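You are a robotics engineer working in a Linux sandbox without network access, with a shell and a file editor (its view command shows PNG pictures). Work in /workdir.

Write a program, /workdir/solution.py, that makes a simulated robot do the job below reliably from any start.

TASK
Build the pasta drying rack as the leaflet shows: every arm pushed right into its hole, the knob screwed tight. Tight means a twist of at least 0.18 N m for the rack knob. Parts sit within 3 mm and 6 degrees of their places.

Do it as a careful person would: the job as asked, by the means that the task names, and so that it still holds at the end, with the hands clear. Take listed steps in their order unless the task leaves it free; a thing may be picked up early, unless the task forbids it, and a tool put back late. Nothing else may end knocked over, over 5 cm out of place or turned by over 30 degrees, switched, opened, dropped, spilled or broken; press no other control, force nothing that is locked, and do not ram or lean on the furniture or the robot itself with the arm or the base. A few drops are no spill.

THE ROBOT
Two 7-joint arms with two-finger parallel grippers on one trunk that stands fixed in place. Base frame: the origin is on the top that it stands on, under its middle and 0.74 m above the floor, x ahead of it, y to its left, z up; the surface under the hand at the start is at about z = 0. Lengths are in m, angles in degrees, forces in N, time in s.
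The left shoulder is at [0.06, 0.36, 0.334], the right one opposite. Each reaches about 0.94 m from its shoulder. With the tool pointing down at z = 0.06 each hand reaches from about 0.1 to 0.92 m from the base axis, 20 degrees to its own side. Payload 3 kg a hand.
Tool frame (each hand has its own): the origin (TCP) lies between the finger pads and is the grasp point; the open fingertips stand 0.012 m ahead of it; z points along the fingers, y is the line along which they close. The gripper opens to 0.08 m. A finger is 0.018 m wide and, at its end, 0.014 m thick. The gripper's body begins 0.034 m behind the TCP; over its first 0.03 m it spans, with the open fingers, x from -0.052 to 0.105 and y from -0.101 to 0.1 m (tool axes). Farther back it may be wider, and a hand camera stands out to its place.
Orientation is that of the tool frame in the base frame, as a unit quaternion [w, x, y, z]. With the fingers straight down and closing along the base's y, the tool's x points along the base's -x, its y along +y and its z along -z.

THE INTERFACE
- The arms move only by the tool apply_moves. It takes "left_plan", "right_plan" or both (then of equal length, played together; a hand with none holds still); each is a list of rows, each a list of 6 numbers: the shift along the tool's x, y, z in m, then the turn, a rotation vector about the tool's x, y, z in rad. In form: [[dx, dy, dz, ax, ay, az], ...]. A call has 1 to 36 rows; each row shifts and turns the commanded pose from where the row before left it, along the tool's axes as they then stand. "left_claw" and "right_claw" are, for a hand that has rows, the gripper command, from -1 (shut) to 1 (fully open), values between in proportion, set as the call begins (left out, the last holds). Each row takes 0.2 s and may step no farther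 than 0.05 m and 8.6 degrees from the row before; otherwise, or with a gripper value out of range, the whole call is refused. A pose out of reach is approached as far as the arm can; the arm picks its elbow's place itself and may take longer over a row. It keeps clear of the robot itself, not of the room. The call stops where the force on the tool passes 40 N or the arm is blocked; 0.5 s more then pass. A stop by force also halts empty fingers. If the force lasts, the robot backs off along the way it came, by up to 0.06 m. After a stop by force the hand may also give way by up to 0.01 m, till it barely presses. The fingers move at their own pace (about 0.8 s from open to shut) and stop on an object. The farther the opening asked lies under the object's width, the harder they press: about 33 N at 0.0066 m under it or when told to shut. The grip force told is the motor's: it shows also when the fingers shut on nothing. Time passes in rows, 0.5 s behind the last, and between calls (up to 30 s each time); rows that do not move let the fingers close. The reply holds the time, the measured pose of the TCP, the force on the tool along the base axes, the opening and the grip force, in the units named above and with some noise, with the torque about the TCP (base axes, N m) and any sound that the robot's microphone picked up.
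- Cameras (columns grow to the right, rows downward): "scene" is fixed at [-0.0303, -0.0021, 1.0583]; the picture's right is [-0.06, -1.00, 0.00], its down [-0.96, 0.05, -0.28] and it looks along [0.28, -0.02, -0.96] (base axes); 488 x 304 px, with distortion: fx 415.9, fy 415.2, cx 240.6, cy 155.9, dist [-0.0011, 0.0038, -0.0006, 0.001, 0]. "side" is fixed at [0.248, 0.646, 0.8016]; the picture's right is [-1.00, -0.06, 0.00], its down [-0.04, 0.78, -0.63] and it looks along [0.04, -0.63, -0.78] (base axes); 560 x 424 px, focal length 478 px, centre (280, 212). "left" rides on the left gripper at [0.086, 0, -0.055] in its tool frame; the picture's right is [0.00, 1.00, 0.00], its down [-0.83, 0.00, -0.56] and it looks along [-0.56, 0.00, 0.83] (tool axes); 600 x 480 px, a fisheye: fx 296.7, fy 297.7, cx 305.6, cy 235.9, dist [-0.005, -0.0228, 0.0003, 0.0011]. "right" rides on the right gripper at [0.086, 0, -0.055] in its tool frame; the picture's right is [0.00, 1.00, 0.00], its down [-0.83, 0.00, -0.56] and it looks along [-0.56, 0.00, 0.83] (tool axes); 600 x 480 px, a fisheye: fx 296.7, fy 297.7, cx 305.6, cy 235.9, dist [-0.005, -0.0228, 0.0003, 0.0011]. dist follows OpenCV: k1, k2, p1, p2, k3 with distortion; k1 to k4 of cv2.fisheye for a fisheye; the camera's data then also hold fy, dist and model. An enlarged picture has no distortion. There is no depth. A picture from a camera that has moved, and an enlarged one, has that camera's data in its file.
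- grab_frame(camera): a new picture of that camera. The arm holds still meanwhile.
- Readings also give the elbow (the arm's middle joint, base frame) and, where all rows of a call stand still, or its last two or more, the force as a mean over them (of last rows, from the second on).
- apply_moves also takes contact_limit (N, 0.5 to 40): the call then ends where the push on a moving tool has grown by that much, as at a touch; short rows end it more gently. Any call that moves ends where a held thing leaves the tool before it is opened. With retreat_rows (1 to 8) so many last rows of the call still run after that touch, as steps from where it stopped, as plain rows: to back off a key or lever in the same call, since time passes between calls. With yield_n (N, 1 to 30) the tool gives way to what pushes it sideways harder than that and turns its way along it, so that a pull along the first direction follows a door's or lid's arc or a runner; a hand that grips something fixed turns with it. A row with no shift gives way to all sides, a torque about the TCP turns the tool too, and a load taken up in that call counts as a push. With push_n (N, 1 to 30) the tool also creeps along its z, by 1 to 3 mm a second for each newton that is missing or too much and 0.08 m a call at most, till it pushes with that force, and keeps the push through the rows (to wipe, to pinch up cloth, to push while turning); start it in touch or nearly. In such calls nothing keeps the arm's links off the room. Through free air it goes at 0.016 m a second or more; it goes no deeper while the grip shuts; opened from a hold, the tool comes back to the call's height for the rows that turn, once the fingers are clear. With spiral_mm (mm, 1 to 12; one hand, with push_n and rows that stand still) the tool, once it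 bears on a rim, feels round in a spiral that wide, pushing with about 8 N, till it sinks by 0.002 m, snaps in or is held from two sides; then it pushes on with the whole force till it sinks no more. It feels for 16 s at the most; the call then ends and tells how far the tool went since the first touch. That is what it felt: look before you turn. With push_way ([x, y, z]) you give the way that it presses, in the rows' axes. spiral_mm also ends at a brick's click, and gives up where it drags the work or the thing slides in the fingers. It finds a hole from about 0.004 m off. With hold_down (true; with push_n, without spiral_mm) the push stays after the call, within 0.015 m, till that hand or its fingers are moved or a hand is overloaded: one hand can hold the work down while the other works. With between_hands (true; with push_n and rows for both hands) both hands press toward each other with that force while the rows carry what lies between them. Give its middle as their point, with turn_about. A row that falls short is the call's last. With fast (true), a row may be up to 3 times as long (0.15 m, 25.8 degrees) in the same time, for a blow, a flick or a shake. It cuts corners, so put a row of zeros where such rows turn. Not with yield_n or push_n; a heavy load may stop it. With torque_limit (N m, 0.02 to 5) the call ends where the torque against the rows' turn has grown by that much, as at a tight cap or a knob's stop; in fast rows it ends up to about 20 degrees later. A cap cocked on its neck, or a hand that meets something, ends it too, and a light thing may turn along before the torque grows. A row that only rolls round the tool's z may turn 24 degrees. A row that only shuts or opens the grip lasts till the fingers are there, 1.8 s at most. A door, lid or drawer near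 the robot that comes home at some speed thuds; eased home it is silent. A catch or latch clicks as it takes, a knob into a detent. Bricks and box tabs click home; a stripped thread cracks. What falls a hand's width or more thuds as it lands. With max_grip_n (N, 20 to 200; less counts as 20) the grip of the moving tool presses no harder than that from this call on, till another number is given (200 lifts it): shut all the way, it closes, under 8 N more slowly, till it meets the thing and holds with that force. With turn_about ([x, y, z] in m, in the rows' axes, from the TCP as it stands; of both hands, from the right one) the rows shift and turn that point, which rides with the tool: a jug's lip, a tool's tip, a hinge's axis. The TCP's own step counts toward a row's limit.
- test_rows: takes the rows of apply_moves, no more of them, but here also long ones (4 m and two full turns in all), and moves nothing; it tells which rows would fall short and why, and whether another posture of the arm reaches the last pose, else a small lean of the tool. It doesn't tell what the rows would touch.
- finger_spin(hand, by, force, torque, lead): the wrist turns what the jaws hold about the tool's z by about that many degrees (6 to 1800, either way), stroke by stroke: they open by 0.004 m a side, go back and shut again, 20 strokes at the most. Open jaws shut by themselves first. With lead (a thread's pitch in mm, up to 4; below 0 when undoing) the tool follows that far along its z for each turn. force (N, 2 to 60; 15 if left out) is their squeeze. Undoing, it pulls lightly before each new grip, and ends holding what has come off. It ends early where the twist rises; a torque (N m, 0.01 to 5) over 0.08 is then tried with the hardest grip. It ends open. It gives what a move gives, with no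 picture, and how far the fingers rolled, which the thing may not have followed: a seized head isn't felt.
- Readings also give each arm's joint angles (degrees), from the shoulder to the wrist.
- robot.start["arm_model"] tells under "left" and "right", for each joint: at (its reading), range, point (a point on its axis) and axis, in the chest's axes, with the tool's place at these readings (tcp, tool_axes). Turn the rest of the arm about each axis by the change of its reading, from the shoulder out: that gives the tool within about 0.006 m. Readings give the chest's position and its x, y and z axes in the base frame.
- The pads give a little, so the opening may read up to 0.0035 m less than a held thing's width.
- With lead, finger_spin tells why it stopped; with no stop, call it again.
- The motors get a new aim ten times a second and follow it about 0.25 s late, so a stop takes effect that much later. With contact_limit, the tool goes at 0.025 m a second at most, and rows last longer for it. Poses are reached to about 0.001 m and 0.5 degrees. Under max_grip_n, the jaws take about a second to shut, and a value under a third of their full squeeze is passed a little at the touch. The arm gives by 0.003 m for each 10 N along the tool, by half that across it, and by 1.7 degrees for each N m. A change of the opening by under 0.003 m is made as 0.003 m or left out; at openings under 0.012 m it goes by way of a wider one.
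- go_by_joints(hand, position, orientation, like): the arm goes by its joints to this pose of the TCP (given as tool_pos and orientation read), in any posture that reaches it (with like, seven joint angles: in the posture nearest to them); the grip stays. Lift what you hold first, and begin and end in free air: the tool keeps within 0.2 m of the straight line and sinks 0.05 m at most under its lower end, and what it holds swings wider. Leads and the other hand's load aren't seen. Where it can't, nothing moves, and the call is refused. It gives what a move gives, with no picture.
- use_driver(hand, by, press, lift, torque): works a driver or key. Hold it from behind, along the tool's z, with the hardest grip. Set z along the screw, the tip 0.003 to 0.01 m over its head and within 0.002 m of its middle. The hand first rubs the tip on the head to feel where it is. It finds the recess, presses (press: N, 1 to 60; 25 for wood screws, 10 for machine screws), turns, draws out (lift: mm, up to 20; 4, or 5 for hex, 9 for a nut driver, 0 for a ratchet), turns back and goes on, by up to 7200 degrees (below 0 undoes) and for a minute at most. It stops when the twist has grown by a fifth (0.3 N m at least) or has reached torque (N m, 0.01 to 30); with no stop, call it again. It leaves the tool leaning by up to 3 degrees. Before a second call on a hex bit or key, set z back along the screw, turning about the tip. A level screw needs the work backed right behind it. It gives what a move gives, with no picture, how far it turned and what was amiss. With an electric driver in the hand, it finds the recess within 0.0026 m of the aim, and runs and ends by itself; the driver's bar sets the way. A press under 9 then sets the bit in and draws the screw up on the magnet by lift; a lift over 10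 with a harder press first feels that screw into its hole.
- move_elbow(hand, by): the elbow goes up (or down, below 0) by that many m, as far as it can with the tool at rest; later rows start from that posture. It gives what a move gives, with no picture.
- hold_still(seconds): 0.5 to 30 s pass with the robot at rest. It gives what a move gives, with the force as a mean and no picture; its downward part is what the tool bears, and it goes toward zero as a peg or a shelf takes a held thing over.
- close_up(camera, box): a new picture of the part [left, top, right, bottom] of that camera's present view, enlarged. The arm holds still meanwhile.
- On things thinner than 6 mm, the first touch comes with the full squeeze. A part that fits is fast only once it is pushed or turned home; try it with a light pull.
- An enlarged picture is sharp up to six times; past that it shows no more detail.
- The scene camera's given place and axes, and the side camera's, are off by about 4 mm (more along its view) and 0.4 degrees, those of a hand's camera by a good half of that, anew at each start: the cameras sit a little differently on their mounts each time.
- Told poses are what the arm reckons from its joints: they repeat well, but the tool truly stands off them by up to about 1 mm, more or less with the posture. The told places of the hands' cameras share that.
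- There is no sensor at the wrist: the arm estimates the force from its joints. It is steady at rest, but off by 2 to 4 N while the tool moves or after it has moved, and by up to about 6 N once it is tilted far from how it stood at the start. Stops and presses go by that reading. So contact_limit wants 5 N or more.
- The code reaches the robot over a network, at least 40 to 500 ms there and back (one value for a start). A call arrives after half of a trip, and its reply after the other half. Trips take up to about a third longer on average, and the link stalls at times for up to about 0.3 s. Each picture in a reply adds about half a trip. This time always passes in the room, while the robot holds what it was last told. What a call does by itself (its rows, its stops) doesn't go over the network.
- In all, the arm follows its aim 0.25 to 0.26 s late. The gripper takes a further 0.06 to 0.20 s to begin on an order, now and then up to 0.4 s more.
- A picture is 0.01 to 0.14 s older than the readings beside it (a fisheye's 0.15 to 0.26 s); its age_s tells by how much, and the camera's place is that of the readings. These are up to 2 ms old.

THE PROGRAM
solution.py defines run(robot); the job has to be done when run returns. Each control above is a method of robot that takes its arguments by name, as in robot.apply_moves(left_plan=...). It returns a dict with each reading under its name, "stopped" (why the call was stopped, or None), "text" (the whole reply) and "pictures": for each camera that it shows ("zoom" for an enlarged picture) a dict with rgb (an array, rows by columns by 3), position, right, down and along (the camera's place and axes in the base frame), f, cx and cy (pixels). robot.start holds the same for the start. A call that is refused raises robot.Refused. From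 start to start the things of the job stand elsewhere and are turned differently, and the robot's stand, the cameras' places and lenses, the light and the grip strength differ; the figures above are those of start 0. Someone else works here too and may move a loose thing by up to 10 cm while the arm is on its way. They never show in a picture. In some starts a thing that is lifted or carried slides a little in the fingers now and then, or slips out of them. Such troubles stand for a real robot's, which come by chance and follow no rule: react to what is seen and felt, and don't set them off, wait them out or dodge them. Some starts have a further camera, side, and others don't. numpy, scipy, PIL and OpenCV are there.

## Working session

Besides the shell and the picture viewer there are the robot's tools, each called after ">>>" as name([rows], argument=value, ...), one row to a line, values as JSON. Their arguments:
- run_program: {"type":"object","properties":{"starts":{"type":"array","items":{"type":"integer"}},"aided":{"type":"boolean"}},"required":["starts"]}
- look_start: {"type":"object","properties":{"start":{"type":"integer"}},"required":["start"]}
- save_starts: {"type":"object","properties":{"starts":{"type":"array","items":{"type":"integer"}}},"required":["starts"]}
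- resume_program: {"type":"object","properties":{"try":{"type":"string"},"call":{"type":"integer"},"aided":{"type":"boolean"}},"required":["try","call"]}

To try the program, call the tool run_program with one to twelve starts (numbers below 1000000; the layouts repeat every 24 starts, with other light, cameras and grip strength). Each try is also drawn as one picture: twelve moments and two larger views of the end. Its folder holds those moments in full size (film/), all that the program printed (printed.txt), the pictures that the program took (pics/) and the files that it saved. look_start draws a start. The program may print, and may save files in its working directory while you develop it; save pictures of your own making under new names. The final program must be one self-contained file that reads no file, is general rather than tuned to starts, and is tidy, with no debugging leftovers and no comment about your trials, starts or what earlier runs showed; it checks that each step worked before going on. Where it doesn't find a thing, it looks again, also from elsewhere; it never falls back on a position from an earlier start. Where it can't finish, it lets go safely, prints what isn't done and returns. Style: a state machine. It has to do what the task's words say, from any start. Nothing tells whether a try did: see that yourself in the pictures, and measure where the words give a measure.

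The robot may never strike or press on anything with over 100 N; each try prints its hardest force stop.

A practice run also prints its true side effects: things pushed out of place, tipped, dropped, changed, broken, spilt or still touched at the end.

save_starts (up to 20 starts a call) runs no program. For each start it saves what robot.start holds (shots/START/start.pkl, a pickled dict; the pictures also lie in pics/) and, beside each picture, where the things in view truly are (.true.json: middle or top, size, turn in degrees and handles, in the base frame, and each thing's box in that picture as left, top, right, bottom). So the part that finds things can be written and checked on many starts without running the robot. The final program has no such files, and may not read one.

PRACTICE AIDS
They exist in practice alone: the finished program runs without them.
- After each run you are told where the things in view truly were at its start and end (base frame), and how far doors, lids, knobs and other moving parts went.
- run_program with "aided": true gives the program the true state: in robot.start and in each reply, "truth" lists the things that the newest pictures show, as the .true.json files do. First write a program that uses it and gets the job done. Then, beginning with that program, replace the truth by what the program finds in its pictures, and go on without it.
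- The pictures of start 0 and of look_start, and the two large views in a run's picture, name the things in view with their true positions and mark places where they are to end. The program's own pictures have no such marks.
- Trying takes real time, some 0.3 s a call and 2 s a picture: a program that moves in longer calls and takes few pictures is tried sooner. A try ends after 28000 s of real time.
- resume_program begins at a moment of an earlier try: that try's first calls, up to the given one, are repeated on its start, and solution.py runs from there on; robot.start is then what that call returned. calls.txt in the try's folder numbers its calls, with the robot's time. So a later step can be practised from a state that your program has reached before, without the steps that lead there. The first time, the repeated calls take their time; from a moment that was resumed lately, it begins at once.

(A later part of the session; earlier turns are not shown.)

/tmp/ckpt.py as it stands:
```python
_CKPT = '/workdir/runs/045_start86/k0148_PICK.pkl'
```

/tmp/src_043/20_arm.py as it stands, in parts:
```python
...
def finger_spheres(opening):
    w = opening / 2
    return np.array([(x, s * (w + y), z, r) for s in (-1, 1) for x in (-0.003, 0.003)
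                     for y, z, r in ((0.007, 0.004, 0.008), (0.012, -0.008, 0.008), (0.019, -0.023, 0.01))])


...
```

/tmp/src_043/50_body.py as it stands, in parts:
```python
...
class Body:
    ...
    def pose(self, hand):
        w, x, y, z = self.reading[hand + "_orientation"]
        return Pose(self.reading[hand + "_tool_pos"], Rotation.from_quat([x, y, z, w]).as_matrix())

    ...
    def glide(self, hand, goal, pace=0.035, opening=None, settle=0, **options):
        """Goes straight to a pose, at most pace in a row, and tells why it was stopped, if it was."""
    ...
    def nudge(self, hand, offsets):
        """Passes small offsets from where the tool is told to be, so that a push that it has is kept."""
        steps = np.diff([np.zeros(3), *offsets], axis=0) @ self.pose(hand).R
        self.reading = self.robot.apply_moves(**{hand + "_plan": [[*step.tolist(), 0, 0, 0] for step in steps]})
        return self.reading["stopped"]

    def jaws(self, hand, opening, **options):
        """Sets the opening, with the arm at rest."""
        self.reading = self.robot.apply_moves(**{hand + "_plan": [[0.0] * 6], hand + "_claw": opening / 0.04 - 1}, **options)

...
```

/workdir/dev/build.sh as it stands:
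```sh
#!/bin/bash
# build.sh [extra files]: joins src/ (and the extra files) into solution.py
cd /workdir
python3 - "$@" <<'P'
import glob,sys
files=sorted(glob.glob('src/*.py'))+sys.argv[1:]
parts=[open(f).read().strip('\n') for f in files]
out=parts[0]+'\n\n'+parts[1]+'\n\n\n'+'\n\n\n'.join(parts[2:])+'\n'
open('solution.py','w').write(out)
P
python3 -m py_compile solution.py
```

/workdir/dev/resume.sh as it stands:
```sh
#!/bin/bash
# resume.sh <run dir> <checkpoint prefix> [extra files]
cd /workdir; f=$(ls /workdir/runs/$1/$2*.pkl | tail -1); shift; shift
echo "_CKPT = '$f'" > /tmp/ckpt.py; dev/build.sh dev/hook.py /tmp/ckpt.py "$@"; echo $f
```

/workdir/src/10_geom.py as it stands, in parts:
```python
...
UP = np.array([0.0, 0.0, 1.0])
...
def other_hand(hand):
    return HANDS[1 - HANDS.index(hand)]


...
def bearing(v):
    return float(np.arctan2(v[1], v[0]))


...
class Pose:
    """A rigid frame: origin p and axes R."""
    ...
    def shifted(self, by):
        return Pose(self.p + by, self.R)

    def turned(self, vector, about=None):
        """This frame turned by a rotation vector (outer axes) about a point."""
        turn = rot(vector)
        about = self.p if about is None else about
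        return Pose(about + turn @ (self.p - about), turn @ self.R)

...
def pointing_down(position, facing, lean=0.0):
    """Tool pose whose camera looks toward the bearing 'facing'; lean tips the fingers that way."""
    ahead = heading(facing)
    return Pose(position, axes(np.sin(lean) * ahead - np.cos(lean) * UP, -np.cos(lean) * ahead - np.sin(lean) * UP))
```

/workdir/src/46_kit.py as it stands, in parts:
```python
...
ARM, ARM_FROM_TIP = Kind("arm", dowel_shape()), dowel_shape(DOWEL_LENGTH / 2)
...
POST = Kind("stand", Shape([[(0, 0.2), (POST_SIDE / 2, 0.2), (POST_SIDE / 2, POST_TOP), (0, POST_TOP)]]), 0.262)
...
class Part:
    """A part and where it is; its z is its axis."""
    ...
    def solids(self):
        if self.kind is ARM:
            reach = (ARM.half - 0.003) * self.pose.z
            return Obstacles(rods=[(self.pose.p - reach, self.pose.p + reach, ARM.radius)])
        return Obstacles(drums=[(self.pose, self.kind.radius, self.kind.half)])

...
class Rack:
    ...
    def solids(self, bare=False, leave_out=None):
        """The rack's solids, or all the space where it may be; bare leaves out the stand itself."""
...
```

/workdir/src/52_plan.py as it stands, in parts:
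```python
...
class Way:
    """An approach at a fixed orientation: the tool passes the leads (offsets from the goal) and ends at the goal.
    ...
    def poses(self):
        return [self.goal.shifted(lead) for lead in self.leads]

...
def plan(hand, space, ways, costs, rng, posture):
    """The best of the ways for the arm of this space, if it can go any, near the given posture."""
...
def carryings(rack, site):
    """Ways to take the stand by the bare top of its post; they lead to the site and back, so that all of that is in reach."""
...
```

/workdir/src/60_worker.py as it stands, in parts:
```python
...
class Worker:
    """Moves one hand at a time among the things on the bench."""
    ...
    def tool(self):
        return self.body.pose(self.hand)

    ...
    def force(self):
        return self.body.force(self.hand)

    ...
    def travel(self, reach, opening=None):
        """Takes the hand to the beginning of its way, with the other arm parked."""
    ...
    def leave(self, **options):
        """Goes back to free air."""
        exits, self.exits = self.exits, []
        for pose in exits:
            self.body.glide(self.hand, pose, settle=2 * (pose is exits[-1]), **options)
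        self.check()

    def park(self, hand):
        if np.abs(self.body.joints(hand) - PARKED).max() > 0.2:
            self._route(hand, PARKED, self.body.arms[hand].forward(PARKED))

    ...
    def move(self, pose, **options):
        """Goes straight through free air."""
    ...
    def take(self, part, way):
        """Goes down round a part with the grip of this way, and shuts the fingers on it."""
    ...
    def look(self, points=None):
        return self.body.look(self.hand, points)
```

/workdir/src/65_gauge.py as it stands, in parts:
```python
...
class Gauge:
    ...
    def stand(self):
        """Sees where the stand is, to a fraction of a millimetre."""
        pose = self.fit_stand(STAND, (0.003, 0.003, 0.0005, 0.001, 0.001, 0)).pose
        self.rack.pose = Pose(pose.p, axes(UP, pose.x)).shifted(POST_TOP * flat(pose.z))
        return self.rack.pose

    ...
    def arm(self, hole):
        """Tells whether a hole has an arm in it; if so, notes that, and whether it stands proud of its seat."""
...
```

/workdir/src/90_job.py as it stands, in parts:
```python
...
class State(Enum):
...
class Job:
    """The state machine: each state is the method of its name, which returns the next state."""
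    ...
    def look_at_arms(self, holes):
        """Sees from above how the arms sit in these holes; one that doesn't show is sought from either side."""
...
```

```bash
cd /workdir && cat src/60_worker.py src/65_gauge.py
```

```text
# ---------------------------------------------------------------- moving

PARKED = np.radians([-22, -72, 0, 144, 0, 110, -22])
HEADROOM = Obstacles(planes=[(UP, 0.05)])


class Worker:
    """Moves one hand at a time among the things on the bench."""

    def __init__(self, body, bench):
        self.body, self.bench = body, bench
        self.rng = np.random.default_rng(0)
        self.hand = HANDS[0]
        self.held = None  # the part in that hand, with its pose in the tool frame
        self.exits = []  # the poses that lead from a tight place back to free air
        self.reach, self.snags = None, []  # the last reach, and those that ended in a setback

    @property
    def tool(self):
        return self.body.pose(self.hand)

    @property
    def force(self):
        return self.body.force(self.hand)

    def other_arm(self, hand, parked):
        other = other_hand(hand)
        centres, radii = self.body.arms[other].spheres(PARKED if parked else self.body.joints(other), finger_spheres(0.08))
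        return Obstacles(rods=[(c, c, r) for c, r in zip(centres[0], radii)])

    def plan(self, hand, ways, solids):
        """The best of the ways for a hand; those that have failed before count as hard."""
        posture = self.body.joints(hand) if hand == self.hand else PARKED
        snags = [snag.way.goal for snag in self.snags if snag.hand == hand]
        costs = [way.cost + 0.6 * sum(np.dot(way.goal.gap(snag), (100, 3)) < 1 for snag in snags) for way in ways]
        space = Space(self.body.arms[hand], solids, self.other_arm(hand, True))
        return ways and plan(hand, space, ways, costs, self.rng, posture)

    def plan_either(self, ways, solids):
        """Plans for the hand that is at work, and for the other as well if that one is free to rest and has it hard."""
        reach = self.plan(self.hand, ways, solids)
        if self.held or (reach and reach.score > 0.5):
            return reach
        return best([reach, self.plan(other_hand(self.hand), ways, solids)])

    def shun(self):
        self.snags += filter(None, [self.reach])
        self.reach = None

    def travel(self, reach, opening=None):
        """Takes the hand to the beginning of its way, with the other arm parked."""
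        if not reach:
            raise Setback("out of reach")
        self.leave()
        self.reach = reach
        self.park(other_hand(reach.hand))
        self.hand = reach.hand
        beginning = (reach.way.poses() + [reach.way.goal])[0]
        self._route(self.hand, reach.posture, beginning)
        self.move(beginning, settle=2, opening=opening)

    def hover(self, spot):
        """Takes a camera over a spot of the table, and tells whether that could be done."""
        bench = self.bench
        standing = sum((arm.foot for arm in self.body.arms.values()), POLE + bench.rack.solids())
        near_table = bench.room.holds(spot + ring(0.08, 0, 8)[0]).any()
        reach = near_table and self.plan_either(overlooks(spot, standing, self.rng), bench.solids())
        if reach:
            self.travel(reach)
        return bool(reach)

    def leave(self, **options):
        """Goes back to free air."""
        exits, self.exits = self.exits, []
        for pose in exits:
            self.body.glide(self.hand, pose, settle=2 * (pose is exits[-1]), **options)
        self.check()

    def park(self, hand):
        if np.abs(self.body.joints(hand) - PARKED).max() > 0.2:
            self._route(hand, PARKED, self.body.arms[hand].forward(PARKED))

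    def stand_back(self):
        self.leave()
        self.park(other_hand(self.hand))
        self.park(self.hand)

    def _route(self, hand, goal, pose):
        arm, here = self.body.arms[hand], self.body.joints(hand)
        riding = finger_spheres(self.body.opening(hand))
        if self.held and hand == self.hand:
            riding = np.vstack([riding, self.held.spheres()])
        space = Space(arm, self.bench.solids() + HEADROOM, self.other_arm(hand, False), riding)
        route = next(filter(None, (space.route(here, goal, self.rng, gap) for gap in (0.02, 0.01, LEAST_GAP))), None)
        if route is None:
            raise Setback("no free path")
        for corner in route:
            count = int(np.abs((corner - here) / [1, 1, 1, 1, 1.5, 1.5, 2.6]).max()) + 1
            for q in np.linspace(here, corner, count + 1)[1:]:
                self._swing(hand, here, q, pose if np.allclose(q, goal) else arm.forward(q))
                here = q

    def _swing(self, hand, start, end, pose, halvings=2):
        """Goes by the joints; what the robot refuses is tried in halves, and at last in a straight line."""
        try:
            self.check(self.body.swing(hand, end, pose))
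        except self.body.robot.Refused:
            if not halvings:
                return self.check(self.body.glide(hand, pose))
            middle = (start + end) / 2
            self._swing(hand, start, middle, self.body.arms[hand].forward(middle), halvings - 1)
            self._swing(hand, middle, end, pose, halvings - 1)

    def check(self, stopped=None):
        """Raises if the held part is gone or the move was stopped."""
        if self.held and not self.grips(self.held):
            name, self.held = self.held.kind.name, None
            raise Mishap(f"the {name} slipped out", self.tool.p)
        if stopped:
            raise Mishap(stopped)

    def grips(self, held):
        """Whether the fingers stand as far apart as this part is wide between them."""
        width = 2 * (held.kind.half if abs(held.pose.z[1]) > 0.7 else held.kind.radius)
        return -0.0055 < self.body.opening(self.hand) - width < 0.003

    def move(self, pose, **options):
        """Goes straight through free air."""
        for _ in range(2):
            self.check(self.body.glide(self.hand, pose, **options))
            distance, angle = self.tool.gap(pose)
            if distance < 0.003 and angle < 0.04:
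                return
        raise Setback("the arm fell short")

    def aim(self, pose):
        """Goes to a pose as exactly as the arm can."""
        self.move(pose, settle=1)
        if self.tool.gap(pose)[0] > 0.0005:
            self.move(pose, settle=1)

    def feel(self, pose, limit=7):
        """Goes slowly toward a pose till it touches something, and tells how much of the way is left."""
        way = unit(pose.p - self.tool.p)
        self.body.glide(self.hand, pose, pace=0.003, contact_limit=limit)
        self.check()
        return float((pose.p - self.tool.p) @ way)

    def grope(self, way):
        """Presses lightly along the way and circles ever wider; tells whether the held part dropped in."""
        start, across = self.tool.p, axes(way, self.tool.y)
        self.body.nudge(self.hand, [0.0025 * way])
        for radius in (0.001, 0.0015, 0.002, 0.0025):
            circle = ring(radius, 0, 12)[0] @ across.T
            self.check(self.body.nudge(self.hand, [*circle, circle[0], np.zeros(3)]))
            if (self.tool.p - start) @ way > 0.0015:
                return True
        self.body.nudge(self.hand, [-0.0025 * way])
        return False

    def work_in(self, goal):
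        """Feels its way to a pose, past the rims that the held part catches on; tells whether it got there."""
        way = unit(goal.p - self.tool.p)
        for _ in range(4):
            if self.feel(goal) < 0.0025:
                return True
            if not self.grope(way):
                return False
            goal = self.tool.shifted(((goal.p - self.tool.p) @ way) * way)
        return False

    def wriggle(self, aside, ahead):
        """Steps aside and goes ahead in a narrow helix, so that a tip that grazes a rim slips past it."""
        circles = np.tile(ring(0.0006, 0, 7)[0], (2, 1)) @ axes(ahead, self.tool.y).T
        helix = circles + np.linspace(0, 1, len(circles))[:, None] * ahead
        self.check(self.body.nudge(self.hand, aside + np.array([np.zeros(3), *helix, ahead, ahead])))

    def press(self, goal, way):
        """Goes slowly to a pose, and on along the way in tiny steps till something pushes back."""
        free = self.force
        self.move(goal.shifted(-0.0005 * way), pace=0.003, settle=2)
        for _ in range(5):
            if (free - self.force) @ way > 3.5:
                break
            self.check(self.body.nudge(self.hand, [0.0007 * way] * 2))

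    def take(self, part, way):
        """Goes down round a part with the grip of this way, and shuts the fingers on it."""
        kind, goal = part.kind, part.pose * way.grip.inverse()
        self.exits = [goal.shifted(way.leads[0])]
        self.move(goal.shifted(-0.035 * goal.z))
        if all(self.feel(goal) > 0.0035 for _ in range(2)):
            raise Setback(f"the hand met something at the {kind.name}", part.pose.p)
        self.body.jaws(self.hand, 0.0)
        held = Part(kind, self.tool.inverse() * part.pose)
        if not self.grips(held):
            self.body.jaws(self.hand, kind.opening)
            raise Setback(f"the fingers missed the {kind.name}", part.pose.p)
        self.held = held

    def release(self):
        self.body.jaws(self.hand, self.held.kind.opening)
        self.held = None

    def spin(self, degrees):
        """Screws the knob on by so much, ending with open fingers; tells whether it stood the full twist."""
        stopped = self.body.spin(self.hand, degrees)
        self.held, self.exits = None, [self.tool.shifted(0.07 * UP)]
        return "torque asked for" in (stopped or "")

    def look(self, points=None):
        return self.body.look(self.hand, points)
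# ---------------------------------------------------------------- measuring


class Gauge:
    """Measures things with the camera of the hand that is at work, and keeps what is known of the rack up to date."""

    def __init__(self, worker):
        self.worker, self.rack = worker, worker.bench.rack

    def hiding(self, leave_out=None, bare=False):
        """The rack and the held part, as they may block the view."""
        solids, held = self.rack.solids(bare, leave_out), self.worker.held
        return solids + Part(held.kind, self.worker.tool * held.pose).solids() if held else solids

    def fit(self, part, spread, others, shape=None):
        """Fits a part that is about where it is thought to be; the spread is along its own axes."""
        picture = self.worker.look(part.extent(0.004 + 2 * max(spread[:3])))
        return Fit([picture], shape or part.kind.shape, part.pose, spread, part.pose.R, others).search()

    def lying(self, kind, pose):
        """Where a loose part truly is, if it lies at about this pose."""
        spread = (0.004, 0.003, 0.004, 0.02, 0.03, 0) if kind is ARM else (0.003, 0.003, 0.004, 0.1, 0.1, 0)
        fit = self.fit(Part(kind, pose), spread, self.hiding(), kind.rough)
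        return fit.pose if fit.quality > 0.45 else None

    def close_look(self, part, least):
        """The part as an enlarged picture shows it, with its ends told apart, if it fits that picture at least so well."""
        kind, picture = part.kind, self.worker.look(part.extent(0.012))
        swing = 0.003 / max(kind.radius, kind.half)
        fits = [Fit([picture], kind.rough, pose, (0.003, 0.003, 0.004, swing, swing, 0), pose.R, self.hiding()).search()
                for pose in (part.pose, part.pose.turned(np.pi * part.pose.x))]
        # From below a part shows only some of the edges that it shows from above, so that view has to fit far better.
        fit = max(fits, key=lambda fit: fit.quality * (0.76 if fit.pose.z[2] < -0.8 else 1))
        sound = fit.quality > least + (1 - fit.seen) / 4 and kind_by_colour(picture, kind, fit.pose) is kind
        return Part(kind, fit.pose, fit.quality) if sound else None

    def grip(self):
        """Sees how the held part sits in the fingers, which leave it free only to slide and to swivel between them."""
        held, tool = self.worker.held, self.worker.tool
        kind, part = held.kind, Part(held.kind, tool * held.pose)
        picture, fits = self.worker.look(part.extent(0.008)), []
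        swivel_shows = kind is not ARM or picture.shows(part.pose([-ARM.half * UP]))[0]
        for slide, swivel in ((0.002, 0.05 * swivel_shows), (0.008, 0.2)):
            fits.append(Fit([picture], kind.rough, part.pose, (slide, 0.0006, slide, 0.01, swivel, 0.01), tool.R).search())
            if fits[-1].quality > 0.6:
                break
        fit = max(fits, key=lambda fit: fit.quality)
        if fit.quality < 0.42:
            raise Setback(f"the {kind.name} can't be made out in the fingers")
        if kind in HUBS and part.tilt < UPRIGHT:
            pose = spun(fit.pose, best_spin([fit], kind.shape))
            fit = Fit([picture], kind.shape, pose, (0.0005, 0.0005, 0.0005, 0.01, 0.01, 0.04), pose.R).refine()
        held.pose = tool.inverse() * fit.pose
        return held.pose

    def spot_stand(self, camera):
        """Where the stand is, roughly, if this camera shows it."""
        body = self.worker.body
        for _, guess in Overhead(body.look(camera), self.worker.bench.room, 0.003).guesses(ROUND_STAND, [Pose()], 2):
            picture, built = body.look(camera, Rack(guess).extent()), Rack(guess, self.rack.height)
            fit = Fit([picture], ROUND_STAND, guess, (0.006, 0.006, 0.004, 0.003, 0.003, 0), others=built.solids(True)).search()
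            if fit.quality > 0.5:
                return Pose(flat(fit.pose.p), rot(self.rack.bearing * UP))
        return None

    def fit_stand(self, shape, spread):
        """Fits the stand to a picture of the whole of it and one of its stud."""
        rack, look = self.rack, self.worker.look
        pictures = [look(rack.extent()), look(ball(rack.pose((POST_TOP - 0.008) * UP), 0.028))]
        fit = Fit(pictures, shape, rack.pose, spread, others=self.hiding(bare=True)).search()
        if fit.quality < 0.5:
            raise StandLost("the stand is not where it was")
        return fit

    def stand(self):
        """Sees where the stand is, to a fraction of a millimetre."""
        pose = self.fit_stand(STAND, (0.003, 0.003, 0.0005, 0.001, 0.001, 0)).pose
        self.rack.pose = Pose(pose.p, axes(UP, pose.x)).shifted(POST_TOP * flat(pose.z))
        return self.rack.pose

    def stand_bearing(self, fits):
        """Finds how the stand is turned, by its post while that shows and else by its top hub."""
        rack, shape = self.rack, STAND
        if RED in STACK[:rack.height]:
            level, shape = STACK.index(RED), RED.shape
            seats = [Rack(fit.pose).seat(level) for fit in fits]
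            fits = [Fit(fit.pictures, RED.rough, seat, (0.001, 0.001, 0.001, 0.02, 0.02, 0), others=self.hiding(level)).search()
                    for fit, seat in zip(fits, seats)]
        rack.bearing += wrap(square_bearing(fits, shape) - rack.bearing, np.pi / 2)
        rack.pose = spun(rack.pose, rack.bearing)

    def on_post(self, pose):
        """Where the next part of the stack is, if it is on the post at about this pose."""
        kind = STACK[self.rack.height]
        fit = self.fit(Part(kind, pose), (0.001, 0.001, 0.002, 0.02, 0.02, 0), self.hiding(), kind.rough)
        return fit.pose if fit.quality > 0.5 and abs(fit.pose.p[2] - pose.p[2]) < 0.003 else None

    def hub(self, level):
        """Sees where a hub on the post is, and with it the rack, which a push may have shifted."""
        seat = self.rack.seat(level)
        fit = self.fit(Part(STACK[level], seat), (0.002, 0.002, 0.0007, 0.02, 0.02, 0.04), self.hiding(level))
        if fit.quality < 0.45:
            raise StandLost("the rack is not where it was")
        self.rack.pose = self.rack.pose.shifted(flat(fit.pose.p - seat.p))
        return fit.pose

    def peep(self, level, hub):
        """Sees a hub through the gap between the fingers; where too little of it shows, it is taken to have stayed."""
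        fit = self.fit(Part(STACK[level], hub), (0.003, 0.003, 0.0004, 0.003, 0.003, 0.03), self.hiding(level))
        return fit.pose if fit.quality > 0.5 and fit.seen > 0.12 else hub

    def arm(self, hole):
        """Tells whether a hole has an arm in it; if so, notes that, and whether it stands proud of its seat."""
        rack, seat = self.rack, self.rack.arm(hole)
        picture = self.worker.look(Part(ARM, seat).extent(0.02))
        rack.proud.pop(hole, None)
        tip = (seat * Pose(-ARM.half * UP)).turned(-DROOP * seat.y)
        for out in (0.001, 0.009):
            fit = Fit([picture], ARM_FROM_TIP, tip.shifted(out * tip.z), (0.001, 0.001, 0.004, 0.04, 0.025, 0),
                      tip.R, self.hiding(hole)).search()
            if fit.quality > 0.5 and fit.seen > 0.5:
                play = out + fit.offset()[2]
                rack.filled.add(hole)
                if play > MOST_PLAY:
                    rack.proud[hole] = fit.pose * Pose((ARM.half - play) * UP)
                return True
        return False

    def knob(self):
        """Where the knob is on the stud, if it is there."""
        level = STACK.index(KNOB)
        guess = self.rack.seat(level).shifted(0.003 * UP)
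        fit = self.fit(Part(KNOB, guess), (0.0007, 0.0007, 0.004, 0.02, 0.02, 0), self.hiding(level))
        return fit.pose if fit.quality > 0.45 else None
```

```bash
cd /workdir && cat src/90_job.py
```

```text
# ---------------------------------------------------------------- the job

# Where a hole is tried for, upward and sideways from where it is seen.
TRIAL_OFFSETS = 0.0025 * np.array([(0, 0, 0), (0, 0, 0), (1, 0, 0), (-1, 0, 0), (0, 1, 0), (0, -1, 0)])


class State(Enum):
    SURVEY = auto()
    FIND_STAND = auto()
    CALIBRATE = auto()
    SEARCH = auto()
    MOVE_STAND = auto()
    CHOOSE = auto()
    PICK = auto()
    SET_DOWN = auto()
    THREAD = auto()
    INSERT = auto()
    PUSH = auto()
    SCREW = auto()
    TIGHTEN = auto()
    INSPECT = auto()
    RECOVER = auto()
    FINISH = auto()
    END = auto()


class Job:
    """The state machine: each state is the method of its name, which returns the next state."""

    def __init__(self, robot):
        self.body, self.state = Body(robot), State.SURVEY
        self.bench = self.worker = self.gauge = self.chooser = self.errand = self.trouble = self.clue = None
        self.calibrated = self.sited = False
        self.inspected = True
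        self.setbacks, self.choices = Counter(), Counter()  # by the number of parts that the rack then lacked
        self.pushes = Counter()  # by hole
        self.fallen = Counter()  # the kinds of part that may lie anyhow, and how often they have been missed

    def run(self):
        while self.state is not State.END:
            try:
                self.state = getattr(self, self.state.name.lower())()
            except (Setback, self.body.robot.Refused) as trouble:
                self.trouble, self.state = trouble, State.RECOVER

    def survey(self):
        """Lifts both hands over the table and sees where its edges, the walls and the leaflet are."""
        body = self.body
        for hand, side in zip(HANDS, (1, -1)):
            here = body.pose(hand)
            body.glide(hand, here.shifted(max(0, SAFE_HEIGHT - here.p[2]) * UP))
            body.glide(hand, pointing_down((0.38, 0.36 * side, 0.42), 0), settle=2)
        pictures = [body.look(hand) for hand in HANDS]
        self.bench = Bench(Room(pictures))
        for picture in pictures:
            self.bench.note_ground(picture)
        self.worker = Worker(body, self.bench)
        self.gauge, self.chooser = Gauge(self.worker), Chooser(self.worker)
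        return State.FIND_STAND

    def find_stand(self):
        """Seeks the stand's base with the cameras as they are, and then from over one place after another."""
        worker, rack = self.worker, self.bench.rack
        rack.pose, self.calibrated, self.sited = None, False, False
        overheads = (worker.hand for spot in self.bench.lookouts() if worker.hover(spot))
        for camera in chain(HANDS, ["scene"], overheads):
            rack.pose = self.gauge.spot_stand(camera)
            if rack.pose:
                return State.CHOOSE
        raise StandLost("the stand is not to be seen")

    def calibrate(self):
        """Looks at the stand from three sides with each hand, to correct its camera and to see how the post is turned."""
        worker, rack, fits = self.worker, self.bench.rack, []
        for hand in HANDS:
            toward = bearing(rack.pose.p - self.body.arms[hand].shoulder)
            nearer = np.outer((0, -0.06, -0.12, -0.2), heading(toward))
            for turn in np.radians([-60, 0, 60]):
                views = stand_views(rack, toward + turn + np.radians([0, -20, 20, -40, 40]), nearer)
                worker.travel(worker.plan(hand, views, self.bench.solids()))
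                fits.append(self.gauge.fit_stand(ROUND_STAND, (0.007, 0.007, 0.005, 0.005, 0.005, 0)))
            self.body.correction[hand] *= mount_error(fits[-3:])
        self.gauge.stand_bearing(fits)
        self.gauge.stand()
        self.calibrated = True
        return State.CHOOSE

    def search(self):
        """Looks over the table, from the clue outward, till no part is missing."""
        bench, clue = self.bench, self.clue
        spots, self.clue = bench.lookouts(), None
        if clue is None:
            clue = bench.rack.pose.p
        else:
            bench.doubt(clue)
            self.look_over(flat(clue))
        spot = clue
        while spots and bench.missing():
            spot = spots.pop(np.argmin([np.linalg.norm(other - clue) + np.linalg.norm(other - spot) / 2 for other in spots]))
            self.look_over(spot)
        if bench.missing():
            self.fallen.update(bench.missing())
            raise Setback(f"no {bench.missing()[0].name} is to be found")
        return State.CHOOSE

    def look_over(self, spot):
        """Notes the parts and the bare ground round a spot."""
        worker, bench = self.worker, self.bench
        if worker.hover(spot):
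            picture = worker.look(spot + ring(0.2, 0, 16)[0])
            picture.blockers += POLE + bench.rack.solids()
            bench.note_ground(picture)
            for part in find_parts(picture, bench.room, USUAL_RESTS):
                if part.kind not in self.fallen:
                    bench.note(part)
            for kind in self.fallen.keys() & bench.missing():
                least = max(0.78 - 0.08 * self.fallen[kind], 0.55)
                confirmed = [self.gauge.close_look(part, least) for part in find_fallen(picture, bench, kind)[:4]]
                for part in sorted(filter(None, confirmed), key=lambda part: -part.quality):
                    if kind in bench.missing():
                        bench.note(part)

    def move_stand(self):
        """Lifts the stand by its post to a place near by, if the hands couldn't reach round it where it is."""
        worker, rack = self.worker, self.bench.rack
        site = self.chooser.better_site()
        if reach := site and worker.plan_either(carryings(rack, site), self.bench.solids(bare=True)):
            worker.travel(reach, POST.opening)
            worker.take(Part(POST, self.gauge.stand()), reach.way)
            here, hold = worker.tool, reach.way.grip.inverse()
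            self.body.glide(worker.hand, here.shifted(0.012 * UP), pace=0.004)
            self.body.glide(worker.hand, (site * hold).shifted(0.012 * UP), pace=0.008)
            self.body.glide(worker.hand, site * hold, pace=0.002, settle=2)
            worker.release()
            rack.pose = Pose(flat(worker.tool.p), site.R)
            worker.exits = [worker.tool.shifted(0.1 * UP)]
            worker.leave()
            self.gauge.stand()
        self.sited = True
        return State.CHOOSE

    def choose(self):
        """Sees to what is not known or not right yet, and then picks the next step of the leaflet."""
        bench, rack = self.bench, self.bench.rack
        self.choices[len(rack.needs())] += 1
        for wanted, state in ((self.choices[len(rack.needs())] > 6 * PATIENCE, State.FINISH),
                              (rack.pose is None, State.FIND_STAND),
                              (self.worker.held, State.SET_DOWN),
                              (not self.calibrated, State.CALIBRATE),
                              (not self.inspected, State.INSPECT),
                              (any(self.pushes[hole] < 3 for hole in rack.proud), State.PUSH),
                              (self.clue is not None or bench.missing(), State.SEARCH),
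                              (not self.sited, State.MOVE_STAND),
                              (not rack.needs(), State.FINISH if rack.tight else State.TIGHTEN)):
            if wanted:
                return state
        self.errand = self.chooser.next_errand()
        if not self.errand:
            nearest = bench.loose(ARM if rack.open_holes() else STACK[rack.height])[0]
            bench.parts.remove(nearest)
            self.sited = False
            raise Setback(f"the next {nearest.kind.name} can't be reached", nearest.pose.p)
        return State.PICK

    def pick(self):
        """Looks at the part once more from close by, takes it and lifts it."""
        worker, part, way = self.worker, self.errand.part, self.errand.reach.way
        kind, expected = part.kind, way.goal * way.grip
        worker.travel(self.errand.reach, kind.opening)
        pose = self.gauge.lying(kind, expected)
        if not pose:
            self.bench.parts.remove(part)
            raise Setback(f"the {kind.name} is not where it was", expected.p)
        part.pose = pose
        distance, angle = expected.gap(pose)
        if distance > 0.012 or angle > 0.2:
            return State.CHOOSE
        self.bench.parts.remove(part)
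        worker.take(part, way)
        worker.leave(pace=0.015)
        self.gauge.grip()
        return self.errand.then

    def set_down(self):
        """Puts the held part on a bare spot, as nearly upright as its grip allows, and sees how it comes to rest."""
        worker, kind = self.worker, self.worker.held.kind
        reach = self.chooser.setting_down(worker.hand, worker.held)
        worker.travel(reach)
        goal = reach.way.goal
        worker.exits = reach.way.poses()
        worker.move(goal.shifted(0.018 * UP))
        worker.feel(goal.shifted(-0.012 * UP))
        left = worker.tool * worker.held.pose
        worker.release()
        worker.leave()
        if pose := self.gauge.lying(kind, left.squared(left.z, UP)):
            self.bench.note(Part(kind, pose, 0.0, handy=True))
        else:
            self.clue = left.p
        return State.CHOOSE

    def over_post(self):
        """Brings the held part just over the stud, and returns its way down."""
        worker = self.worker
        worker.travel(self.chooser.threading(worker.hand, worker.held.pose))
        self.gauge.stand()
        way = min(threadings(self.bench.rack, self.gauge.grip()), key=lambda way: worker.tool.gap(way.goal)[1])
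        worker.exits = way.poses()[::-1]
        worker.aim(worker.exits[0])
        return way

    def thread(self):
        """Lowers a hub or a spacer onto the post, lets it slide to its seat and sees that it is there."""
        worker, rack = self.worker, self.bench.rack
        kind, way = worker.held.kind, self.over_post()
        if not worker.work_in(way.goal):
            raise StandLost(f"the {kind.name} doesn't go onto the post")
        worker.release()
        worker.leave()
        if not self.gauge.on_post(rack.seat(rack.height)):
            raise Mishap(f"the {kind.name} is not on its seat", rack.pose.p)
        rack.height += 1
        return State.CHOOSE

    def insert(self):
        """Brings the held arm before its hole, pushes it in till the rack pushes back, and sees that it stays."""
        worker, gauge, rack, hole = self.worker, self.gauge, self.bench.rack, self.errand.hole
        reach = self.chooser.insertion(worker.hand, hole, [(worker.held.pose, 0)])
        worker.travel(reach)
        view, above, before = reach.way.leads
        hub = gauge.hub(hole[0])
        seat = rack.arm(hole).shifted((hub.p - rack.arm(hole).p)[2] * UP)
        worker.move((seat * worker.held.pose.inverse()).shifted(above), settle=1)
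        for aside in TRIAL_OFFSETS @ seat.R.T:
            goal = seat.shifted(aside) * gauge.grip().inverse()
            worker.exits = [goal.shifted(before), goal.shifted(above)]
            worker.aim(goal.shifted(before))
            if self.enter(hole, hub, aside):
                break
            worker.move(goal.shifted(before), pace=0.002)
        else:
            raise Setback("the arm doesn't find its hole")
        worker.press(goal, -seat.z)
        worker.release()
        worker.exits = [goal.shifted(0.04 * UP), goal.shifted(view)]
        worker.leave()
        gauge.hub(hole[0])
        if not gauge.arm(hole):
            raise Mishap("the arm is not in its hole", seat.p)
        return State.CHOOSE

    def enter(self, hole, hub, aside):
        """Puts the held arm's tip into the hole, and tells whether it went in rather than pushed the rack away."""
        worker, rack, level = self.worker, self.bench.rack, hole[0]
        inward, free = -rack.arm(hole).z, worker.force
        hub = self.gauge.peep(level, hub)
        way = rack.arm(hole, hub)((HOLE_DEPTH - ARM.half) * UP) - (worker.tool * worker.held.pose)(-ARM.half * UP)
        worker.wriggle(way - (way @ inward) * inward + aside, (way @ inward + 0.006) * inward)
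        return (free - worker.force) @ inward < 3.5 and (self.gauge.peep(level, hub).p - hub.p) @ inward < 0.0025

    def push(self):
        """Pushes an arm that stands proud of its seat home, with shut fingers on its end."""
        worker, rack = self.worker, self.bench.rack
        hole = min(rack.proud, key=self.pushes.__getitem__)
        self.pushes[hole] += 1
        self.look_at_arms([hole])
        if home := rack.proud.get(hole):
            reach = worker.plan_either(pushings(home), self.bench.solids(leave_out=hole))
            worker.travel(reach, 0.0)
            worker.exits = reach.way.poses()[::-1]
            worker.move(worker.exits[0])
            worker.press(reach.way.goal, -home.z)
            worker.move(worker.exits[0], pace=0.002)
            self.look_at_arms([hole])
        return State.CHOOSE

    def screw(self):
        """Sets the knob on the stud and gives it its first turns."""
        worker = self.worker
        way = self.over_post()
        worker.feel(way.goal, 6)
        if abs((worker.tool * worker.held.pose).p[2] - KNOB.half - STUD_TOP) > 0.004:
            raise Setback("the knob doesn't meet the stud")
        worker.spin(720)
        self.bench.rack.height += 1
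        return State.TIGHTEN

    def tighten(self):
        """Turns the knob till it is down on the hub and has stood the full twist twice."""
        worker, rack, level = self.worker, self.bench.rack, len(STACK) - 1
        reach = worker.plan_either(round_grasps(Part(KNOB, rack.seat(level)), [0]), self.bench.solids(leave_out=level))
        worker.travel(reach, KNOB.opening)
        self.gauge.hub(level - 1)
        worker.exits, stops = reach.way.poses(), 0
        for _ in range(8):
            knob = self.gauge.knob()
            if knob is None:
                rack.height -= 1
                raise Mishap("the knob is not on the stud", rack.pose.p)
            if stops >= 2 and knob.p[2] < rack.seat(level).p[2] + 0.002:
                rack.tight, self.inspected = True, False
                return State.CHOOSE
            worker.aim(Pose(knob.p + KNOB.grip_height * UP, axes(-UP, worker.tool.x)))
            stops = stops + 1 if worker.spin(1800) else 0
        raise Setback("the knob doesn't get tight")

    def inspect(self):
        """Looks at the rack from all round, and notes what is truly on it."""
        worker, gauge, rack = self.worker, self.gauge, self.bench.rack
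        if rack.height < len(STACK) - 1 and not rack.open_holes():
            worker.travel(worker.plan_either(stand_views(rack, np.arange(8) * np.pi / 4), self.bench.solids()))
            gauge.stand()
            if gauge.on_post(rack.seat(rack.height)):
                rack.height += 1
            elif perched := gauge.on_post(rack.pose * Pose((POST_TOP + STACK[rack.height].half) * UP)):
                self.bench.note(Part(STACK[rack.height], perched, handy=True))
        for number in range(4):
            self.look_at_arms([hole for hole in rack.holes(rack.height) if hole[1] == number])
        self.inspected = True
        return State.CHOOSE

    def look_at_arms(self, holes):
        """Sees from above how the arms sit in these holes; one that doesn't show is sought from either side."""
        worker, gauge, rack = self.worker, self.gauge, self.bench.rack
        for aside in (0, 0.6, -0.6):
            if holes:
                worker.travel(worker.plan_either(arm_views(rack, holes, aside), self.bench.solids()), 0.08)
                gauge.hub(rack.holes(rack.height)[-1][0])
                holes = [hole for hole in holes if not gauge.arm(hole) and hole in rack.filled]
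        rack.filled -= set(holes)

    def recover(self):
        """Gets the hand clear after a setback and decides how to go on."""
        if not self.worker:
            return State.FINISH
        worker, rack, trouble = self.worker, self.bench.rack, self.trouble
        stage = len(rack.needs())
        self.setbacks[stage] += 1
        if self.setbacks[stage] > PATIENCE:
            return State.FINISH
        worker.shun()
        worker.leave()
        if getattr(trouble, "clue", None) is not None:
            self.clue = trouble.clue
        if isinstance(trouble, Mishap) and self.errand:
            self.fallen |= Counter([] if worker.held else [self.errand.part.kind])
            self.inspected &= bool(rack.pose) and np.linalg.norm(flat(worker.tool.p - rack.pose.p)) > 0.3
        if isinstance(trouble, StandLost):
            return State.FIND_STAND
        return self.errand.then if worker.held and self.setbacks[stage] % 2 else State.CHOOSE

    def finish(self):
        """Puts down what is still held, takes the hands clear and tells what isn't done."""
        if self.worker:
            with suppress(Setback, self.body.robot.Refused):
                if self.worker.held:
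                    self.set_down()
            with suppress(Setback, self.body.robot.Refused):
                self.worker.stand_back()
        faults = self.bench.rack.faults() if self.bench else ["nothing is built"]
        print(f"Not done: {'; '.join(faults)} ({self.trouble})." if faults else "The rack is built.")
        return State.END


def run(robot):
    Job(robot).run()
```

>>> resume_program(try="045_start86", call=148, aided=true)

```text
start 86: the program crashed; ended at 297 s after 46 calls; force stops 0; side effects: rack stand is still touched; picture: runs/046_start86/film.png
truly, at the start (base frame, m): pasta rack stand middle [0.246, -0.269, 0.141], turned -80.0 degrees; green rack hub middle [0.124, -0.077, 0.013], turned -40.0 degrees; rack arm middle [0.39, 0.14, 0.024], turned 0.0 degrees; rack arm middle [0.399, -0.427, 0.024], turned -2.0 degrees; rack arm middle [0.39, 0.1, 0.024], turned 0.0 degrees; rack arm middle [0.398, -0.467, 0.024], turned -2.0 degrees; rack spacer middle [0.276, -0.515, 0.019], turned 179.0 degrees; white rack hub middle [0.248, 0.13, 0.021], turned -60.0 degrees; rack arm middle [0.39, 0.06, 0.024], turned 0.0 degrees; rack arm middle [0.396, -0.507, 0.024], turned -2.0 degrees; rack arm middle [0.39, 0.02, 0.024], turned 0.0 degrees; rack arm middle [0.395, -0.547, 0.024], turned -2.0 degrees; rack spacer middle [0.228, -0.516, 0.019], turned 26.0 degrees; red rack hub middle [0.113, 0.105, 0.013], turned -137.0 degrees; rack arm middle [0.39, -0.02, 0.024], turned 0.0 degrees; rack arm middle [0.393, -0.587, 0.024], turned -2.0 degrees
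truly, at the end (base frame, m): pasta rack stand middle [0.388, -0.209, 0.141], turned -80.0 degrees; green rack hub middle [0.388, -0.209, 0.164], turned 10.0 degrees; rack arm middle [0.39, 0.14, 0.024], turned 0.0 degrees; rack arm middle [0.399, -0.427, 0.024], turned -2.0 degrees; rack arm middle [0.39, 0.1, 0.024], turned 0.0 degrees; rack arm middle [0.398, -0.467, 0.024], turned -2.0 degrees; rack spacer middle [0.276, -0.515, 0.019], turned 179.0 degrees; white rack hub middle [0.248, 0.13, 0.021], turned -60.0 degrees; rack arm middle [0.39, 0.06, 0.024], turned 0.0 degrees; rack arm middle [0.396, -0.507, 0.024], turned -2.0 degrees; rack arm middle [0.39, 0.02, 0.024], turned 0.0 degrees; rack arm middle [0.395, -0.547, 0.024], turned -2.0 degrees; rack spacer middle [0.228, -0.516, 0.019], turned 26.0 degrees; red rack hub middle [0.113, 0.105, 0.013], turned -137.0 degrees; rack arm middle [0.402, -0.295, 0.158], turned 99.0 degrees; rack arm middle [0.393, -0.587, 0.024], turned -2.0 degrees
before pasta rack stand [0.388, -0.209, 0.141] 0 [0.0, 0.281]
before green rack hub [0.388, -0.209, 0.164] 2 [0.149, 0.178]
before rack arm [0.402, -0.295, 0.158] 5 [0.146, 0.17]
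holder left 0.6270743151786884
pusher right None
Traceback (most recent call last):
  File "solution.py", line 2493, in run
    j.run()
    ~~~~~^^
  File "solution.py", line 2061, in run
    self.state = getattr(self, self.state.name.lower())()
                 ~~~~~~~~~~~~~~~~~~~~~~~~~~~~~~~~~~~~~~^^
  File "solution.py", line 2447, in g
    fmt(self, a, out); return out
    ~~~^^^^^^^^^^^^^^
  File "solution.py", line 2459, in fmt
    j.state = out; _dump(j, f'k{_n[0]:04d}_{out.name}.pkl')
                   ~~~~~^^^^^^^^^^^^^^^^^^^^^^^^^^^^^^^^^^^
  File "solution.py", line 2480, in _dump
    with _gzip.open(path, 'wb', 1) as f: P(f).dump(j)
                                         ~~~~~~~~~^^^
AttributeError: Can't get local object '_prepare.<locals>.firm.<locals>.<lambda>'
```

```bash
cd /workdir && cat src/10_geom.py | sed -n 1,103p; grep -n "def guarded" -A8 src/30_space.py; grep -n "class Rack" -A95 src/46_kit.py
```

```text
# ---------------------------------------------------------------- geometry

UP = np.array([0.0, 0.0, 1.0])
HANDS = ("left", "right")


def other_hand(hand):
    return HANDS[1 - HANDS.index(hand)]


def unit(v):
    v = np.asarray(v, float)
    return v / np.linalg.norm(v, axis=-1, keepdims=True)


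def rot(vector):
    """Rotation matrix of a rotation vector."""
    return Rotation.from_rotvec(vector).as_matrix()


def rotvec(matrix):
    return Rotation.from_matrix(matrix).as_rotvec()


def heading(angle):
    """Level unit vector at this angle from the base's x."""
    return np.array([np.cos(angle), np.sin(angle), 0.0])


def bearing(v):
    return float(np.arctan2(v[1], v[0]))


def wrap(angle, period=2 * np.pi):
    return (angle + period / 2) % period - period / 2


def between(a, b):
    """Angle between two directions."""
    return float(np.arccos(np.clip(unit(a) @ unit(b), -1, 1)))


def flat(v):
    return np.array([v[0], v[1], 0.0])


def axes(z, x):
    """Right-handed axes with this z, and with x as near to the given one as can be."""
    z = unit(z)
    x = unit(x - (x @ z) * z)
    return np.column_stack([x, np.cross(z, x), z])


def ball(centre, radius):
    """Points that span a ball."""
    return centre + radius * np.vstack([np.eye(3), -np.eye(3)])


class Pose:
    """A rigid frame: origin p and axes R."""

    def __init__(self, p=(0, 0, 0), R=None):
        self.p = np.array(p, float)
        self.R = np.eye(3) if R is None else np.array(R, float)

    x = property(lambda self: self.R[:, 0])
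    y = property(lambda self: self.R[:, 1])
    z = property(lambda self: self.R[:, 2])

    def __mul__(self, other):
        return Pose(self.p + self.R @ other.p, self.R @ other.R)

    def __call__(self, points):
        return self.p + np.asarray(points, float) @ self.R.T

    def inverse(self):
        return Pose(-self.R.T @ self.p, self.R.T)

    def shifted(self, by):
        return Pose(self.p + by, self.R)

    def turned(self, vector, about=None):
        """This frame turned by a rotation vector (outer axes) about a point."""
        turn = rot(vector)
        about = self.p if about is None else about
        return Pose(about + turn @ (self.p - about), turn @ self.R)

    def squared(self, own, other):
        """This frame turned by the least that sets a direction of its own along another or at right angles to it."""
        return self.turned(wrap(between(own, other), np.pi / 2) * unit(np.cross(own, other) + 1e-9))

    def toward(self, other, share):
        return Pose(self.p + share * (other.p - self.p), rot(share * rotvec(other.R @ self.R.T)) @ self.R)

    def gap(self, other):
        """Distance and angle to another frame."""
        return np.linalg.norm(other.p - self.p), np.linalg.norm(rotvec(self.R.T @ other.R))


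def pointing_down(position, facing, lean=0.0):
    """Tool pose whose camera looks toward the bearing 'facing'; lean tips the fingers that way."""
    ahead = heading(facing)
    return Pose(position, axes(np.sin(lean) * ahead - np.cos(lean) * UP, -np.cos(lean) * ahead - np.sin(lean) * UP))
56:def guarded(gap):
57-    """What a gap between two parts of the robot counts for: it stalls when they come within about 0.03 m."""
58-    return np.interp(gap, (0, 0.022, 0.032, 0.045, 1), (-0.018, LEAST_GAP, 0.005, 0.03, 1))
59-
60-
61-class Space:
62-    """Tells how freely one arm stands among the obstacles and the other arm, and finds joint paths through them."""
63-
64-    LINK_MARGIN = 0.008
68:class Rack:
69-    """The stand with so many parts of the stack on its post, and the holes (level, number) that have their arms."""
70-
71-    def __init__(self, pose, height=0, filled=()):
72-        self.pose, self.height, self.filled = pose, height, set(filled)
73-        self.bearing = 0.0  # of the post's sides, as last seen
74-        self.proud = {}  # by hole, the pose to which an arm has yet to be pushed
75-        self.tight = False
76-
77-    @staticmethod
78-    def stack_top(count):
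79-        return SEAT_HEIGHT + sum(2 * kind.half for kind in STACK[:count])
80-
81-    def seat(self, level):
82-        return self.pose * Pose((self.stack_top(level) + STACK[level].half) * UP)
83-
84-    def arm(self, hole, hub=None):
85-        """The pose of the arm in a hole, its z outward, with the hub at its seat or where it was seen."""
86-        level, number = hole
87-        outward = heading(STACK[level].twist + number * np.pi / 2)
88-        return (hub or self.seat(level)) * Pose(SEATED * outward, axes(outward, UP))
89-
90-    def holes(self, below=len(STACK)):
91-        return [(level, number) for level in range(below) if STACK[level] in HUBS for number in range(4)]
92-
93-    def open_holes(self):
94-        return [hole for hole in self.holes(self.height) if hole not in self.filled]
95-
96-    def before(self, level):
97-        """The rack as it will be when that level is to go on."""
98-        return Rack(self.pose, level, self.holes(level))
99-
100-    def extent(self):
101-        """Points that span the stand."""
102-        return self.pose(np.vstack([ring(BASE_RADIUS + 0.012, BASE_HEIGHT / 2, 12)[0], ball(STUD_TOP * UP, 0.012)]))
103-
104-    def needs(self):
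105-        return STACK[self.height:] + [ARM] * (len(self.holes()) - len(self.filled))
106-
107-    def faults(self):
108-        """What keeps the rack from being finished, in words."""
109-        lacking = [f"{count} x {name} not fitted" for name, count in Counter(kind.name for kind in self.needs()).items()]
110-        return lacking + ["an arm is not right in"] * bool(self.proud) + ["the knob is not tight"] * (not self.tight)
111-
112-    def solids(self, bare=False, leave_out=None):
113-        """The rack's solids, or all the space where it may be; bare leaves out the stand itself."""
114-        pose, solids = self.pose, Obstacles()
115-        if pose is None:
116-            return Obstacles(boxes=[(Pose((0.4, 0, 0)), np.array([0.23, 0.6, STUD_TOP]))])
117-        if not bare:
118-            solids = Obstacles(rods=[(pose(SEAT_HEIGHT * UP), pose((STUD_TOP - 0.005) * UP), 0.005)], drums=[
119-                (pose * Pose(BASE_HEIGHT / 2 * UP), BASE_RADIUS, BASE_HEIGHT / 2),
120-                (pose * Pose(SEAT_HEIGHT / 2 * UP), 0.018, SEAT_HEIGHT / 2)])
121-        for level in set(range(self.height)) - {leave_out}:
122-            solids += Part(STACK[level], self.seat(level)).solids()
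123-        for hole in self.filled - {leave_out}:
124-            solids += Part(ARM, self.arm(hole).shifted(-0.002 * UP)).solids()
125-        return solids
```

```bash
cd /workdir && cat > dev/t_firm.py <<'E'
def _prepare(j):
    globals()['_dump'] = lambda j, path: None
    def firm(self):
        w, rack, g, body = self.worker, self.bench.rack, self.gauge, self.body
        hole = sorted(rack.filled)[0]
        def tell(tag):
            body.look('scene'); T = _truth[0]
            for t in T:
                if t['centre'][2] > 0.1: print(tag, t['name'], t['centre'], t['tilt'], t['foot_top_z'])
        self.look_at_arms([hole]); tell('before')
        home = rack.arm(hole)
        pusher = 'left' if home.z[1] > 0 else 'right'; holder = other_hand(pusher)
        ways = [x for x in carryings(rack, rack.pose) if x.goal.z @ home.z > 0.2] or carryings(rack, rack.pose)
        reach = w.plan(holder, ways, self.bench.solids(bare=True)); print('holder', holder, reach and reach.score, reach.way.goal.z)
        w.travel(reach, POST.opening); w.take(Part(POST, g.stand()), reach.way)
        out = w.exits; w.exits = []; w.held = None
        w.park = lambda hand: None; oa = w.other_arm; w.other_arm = lambda hand, parked: oa(hand, False)
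        end = home(ARM.half * UP) - 0.008 * UP
        ways = []
        for lean in np.radians([55, 70, 85]):
            for roll in np.arange(4) * np.pi / 2:
                goal = pointing_down(end, bearing(-home.z), lean); goal = goal.turned(roll * goal.z) * Pose((0, 0, -0.012))
                ways.append(Way(goal, [0.05 * home.z + 0.02 * UP, 0.02 * home.z], finger_spheres(0), (1.5 - lean) / 2))
        reach = w.plan(pusher, ways, self.bench.solids(leave_out=hole)); print('pusher', pusher, reach and reach.score, reach and reach.way.goal.R.round(2))
        w.travel(reach, 0.0); w.move(reach.way.poses()[-1], settle=2)
        f0, h0, p0 = w.force, body.force(holder), body.pose(holder).p
        w.move(reach.way.goal.shifted(0.006 * home.z), pace=0.003, settle=2)
        for k in range(40):
            body.nudge(pusher, [-0.001 * home.z] * 3)
            F = (w.force - f0) @ home.z
            print(k, 'tool', round((reach.way.goal.p - w.tool.p) @ home.z * 1000, 1), 'F', round(F, 1), 'holder', round((p0 - body.pose(holder).p) @ home.z * 1000, 1), round((h0 - body.force(holder)) @ home.z, 1), [l for l in body.reading['text'].split('\n') if 'heard' in l or 'ound' in l], body.reading['stopped'])
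            if F > 31 or body.reading['stopped']: break
        body.robot.hold_still(seconds=1); tell('pushing')
        body.glide(pusher, reach.way.poses()[-1], pace=0.002); w.move(reach.way.poses()[0]); tell('after')
        del w.park; Worker.park(w, pusher); del w.other_arm
        w.hand = holder; body.jaws(holder, 0.03); w.exits = out; w.leave()
        self.look_at_arms([hole]); tell('end')
        return State.END
    Job.choose = firm
    j.state = State.CHOOSE
E
dev/resume.sh 045_start86 k0148 dev/t_firm.py
```

```text
/workdir/runs/045_start86/k0148_PICK.pkl
```

>>> resume_program(try="045_start86", call=148, aided=true)

```text
start 86: the program ran to its end; ended at 278 s after 19 calls; force stops 0; side effects: none; picture: runs/047_start86/film.png
truly, at the start (base frame, m): pasta rack stand middle [0.246, -0.269, 0.141], turned -80.0 degrees; green rack hub middle [0.124, -0.077, 0.013], turned -40.0 degrees; rack arm middle [0.39, 0.14, 0.024], turned 0.0 degrees; rack arm middle [0.399, -0.427, 0.024], turned -2.0 degrees; rack arm middle [0.39, 0.1, 0.024], turned 0.0 degrees; rack arm middle [0.398, -0.467, 0.024], turned -2.0 degrees; rack spacer middle [0.276, -0.515, 0.019], turned 179.0 degrees; white rack hub middle [0.248, 0.13, 0.021], turned -60.0 degrees; rack arm middle [0.39, 0.06, 0.024], turned 0.0 degrees; rack arm middle [0.396, -0.507, 0.024], turned -2.0 degrees; rack arm middle [0.39, 0.02, 0.024], turned 0.0 degrees; rack arm middle [0.395, -0.547, 0.024], turned -2.0 degrees; rack spacer middle [0.228, -0.516, 0.019], turned 26.0 degrees; red rack hub middle [0.113, 0.105, 0.013], turned -137.0 degrees; rack arm middle [0.39, -0.02, 0.024], turned 0.0 degrees; rack arm middle [0.393, -0.587, 0.024], turned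 -2.0 degrees
truly, at the end (base frame, m): pasta rack stand middle [0.309, -0.225, 0.141], turned -111.0 degrees; green rack hub middle [0.309, -0.225, 0.164], turned -21.0 degrees; rack arm middle [0.39, 0.14, 0.024], turned 0.0 degrees; rack arm middle [0.399, -0.427, 0.024], turned -2.0 degrees; rack arm middle [0.39, 0.1, 0.024], turned 0.0 degrees; rack arm middle [0.398, -0.467, 0.024], turned -2.0 degrees; rack spacer middle [0.276, -0.515, 0.019], turned 179.0 degrees; white rack hub middle [0.248, 0.13, 0.021], turned -60.0 degrees; rack arm middle [0.39, 0.06, 0.024], turned 0.0 degrees; rack arm middle [0.396, -0.507, 0.024], turned -2.0 degrees; rack arm middle [0.39, 0.02, 0.024], turned 0.0 degrees; rack arm middle [0.395, -0.547, 0.024], turned -2.0 degrees; rack spacer middle [0.228, -0.516, 0.019], turned 26.0 degrees; red rack hub middle [0.113, 0.105, 0.013], turned -137.0 degrees; rack arm middle [0.39, -0.02, 0.024], turned 0.0 degrees; rack arm middle [0.393, -0.587, 0.024], turned -2.0 degrees
before pasta rack stand [0.388, -0.209, 0.141] 0 [0.0, 0.281]
before green rack hub [0.388, -0.209, 0.164] 2 [0.15, 0.178]
holder left 0.6234168609464857 [-0.33733818 -0.05639797 -0.93969262]
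pusher right None None
Not done: 2 x spacer not fitted; 1 x white hub not fitted; 1 x red hub not fitted; 1 x knob not fitted; 11 x arm not fitted; the knob is not tight (out of reach).
```

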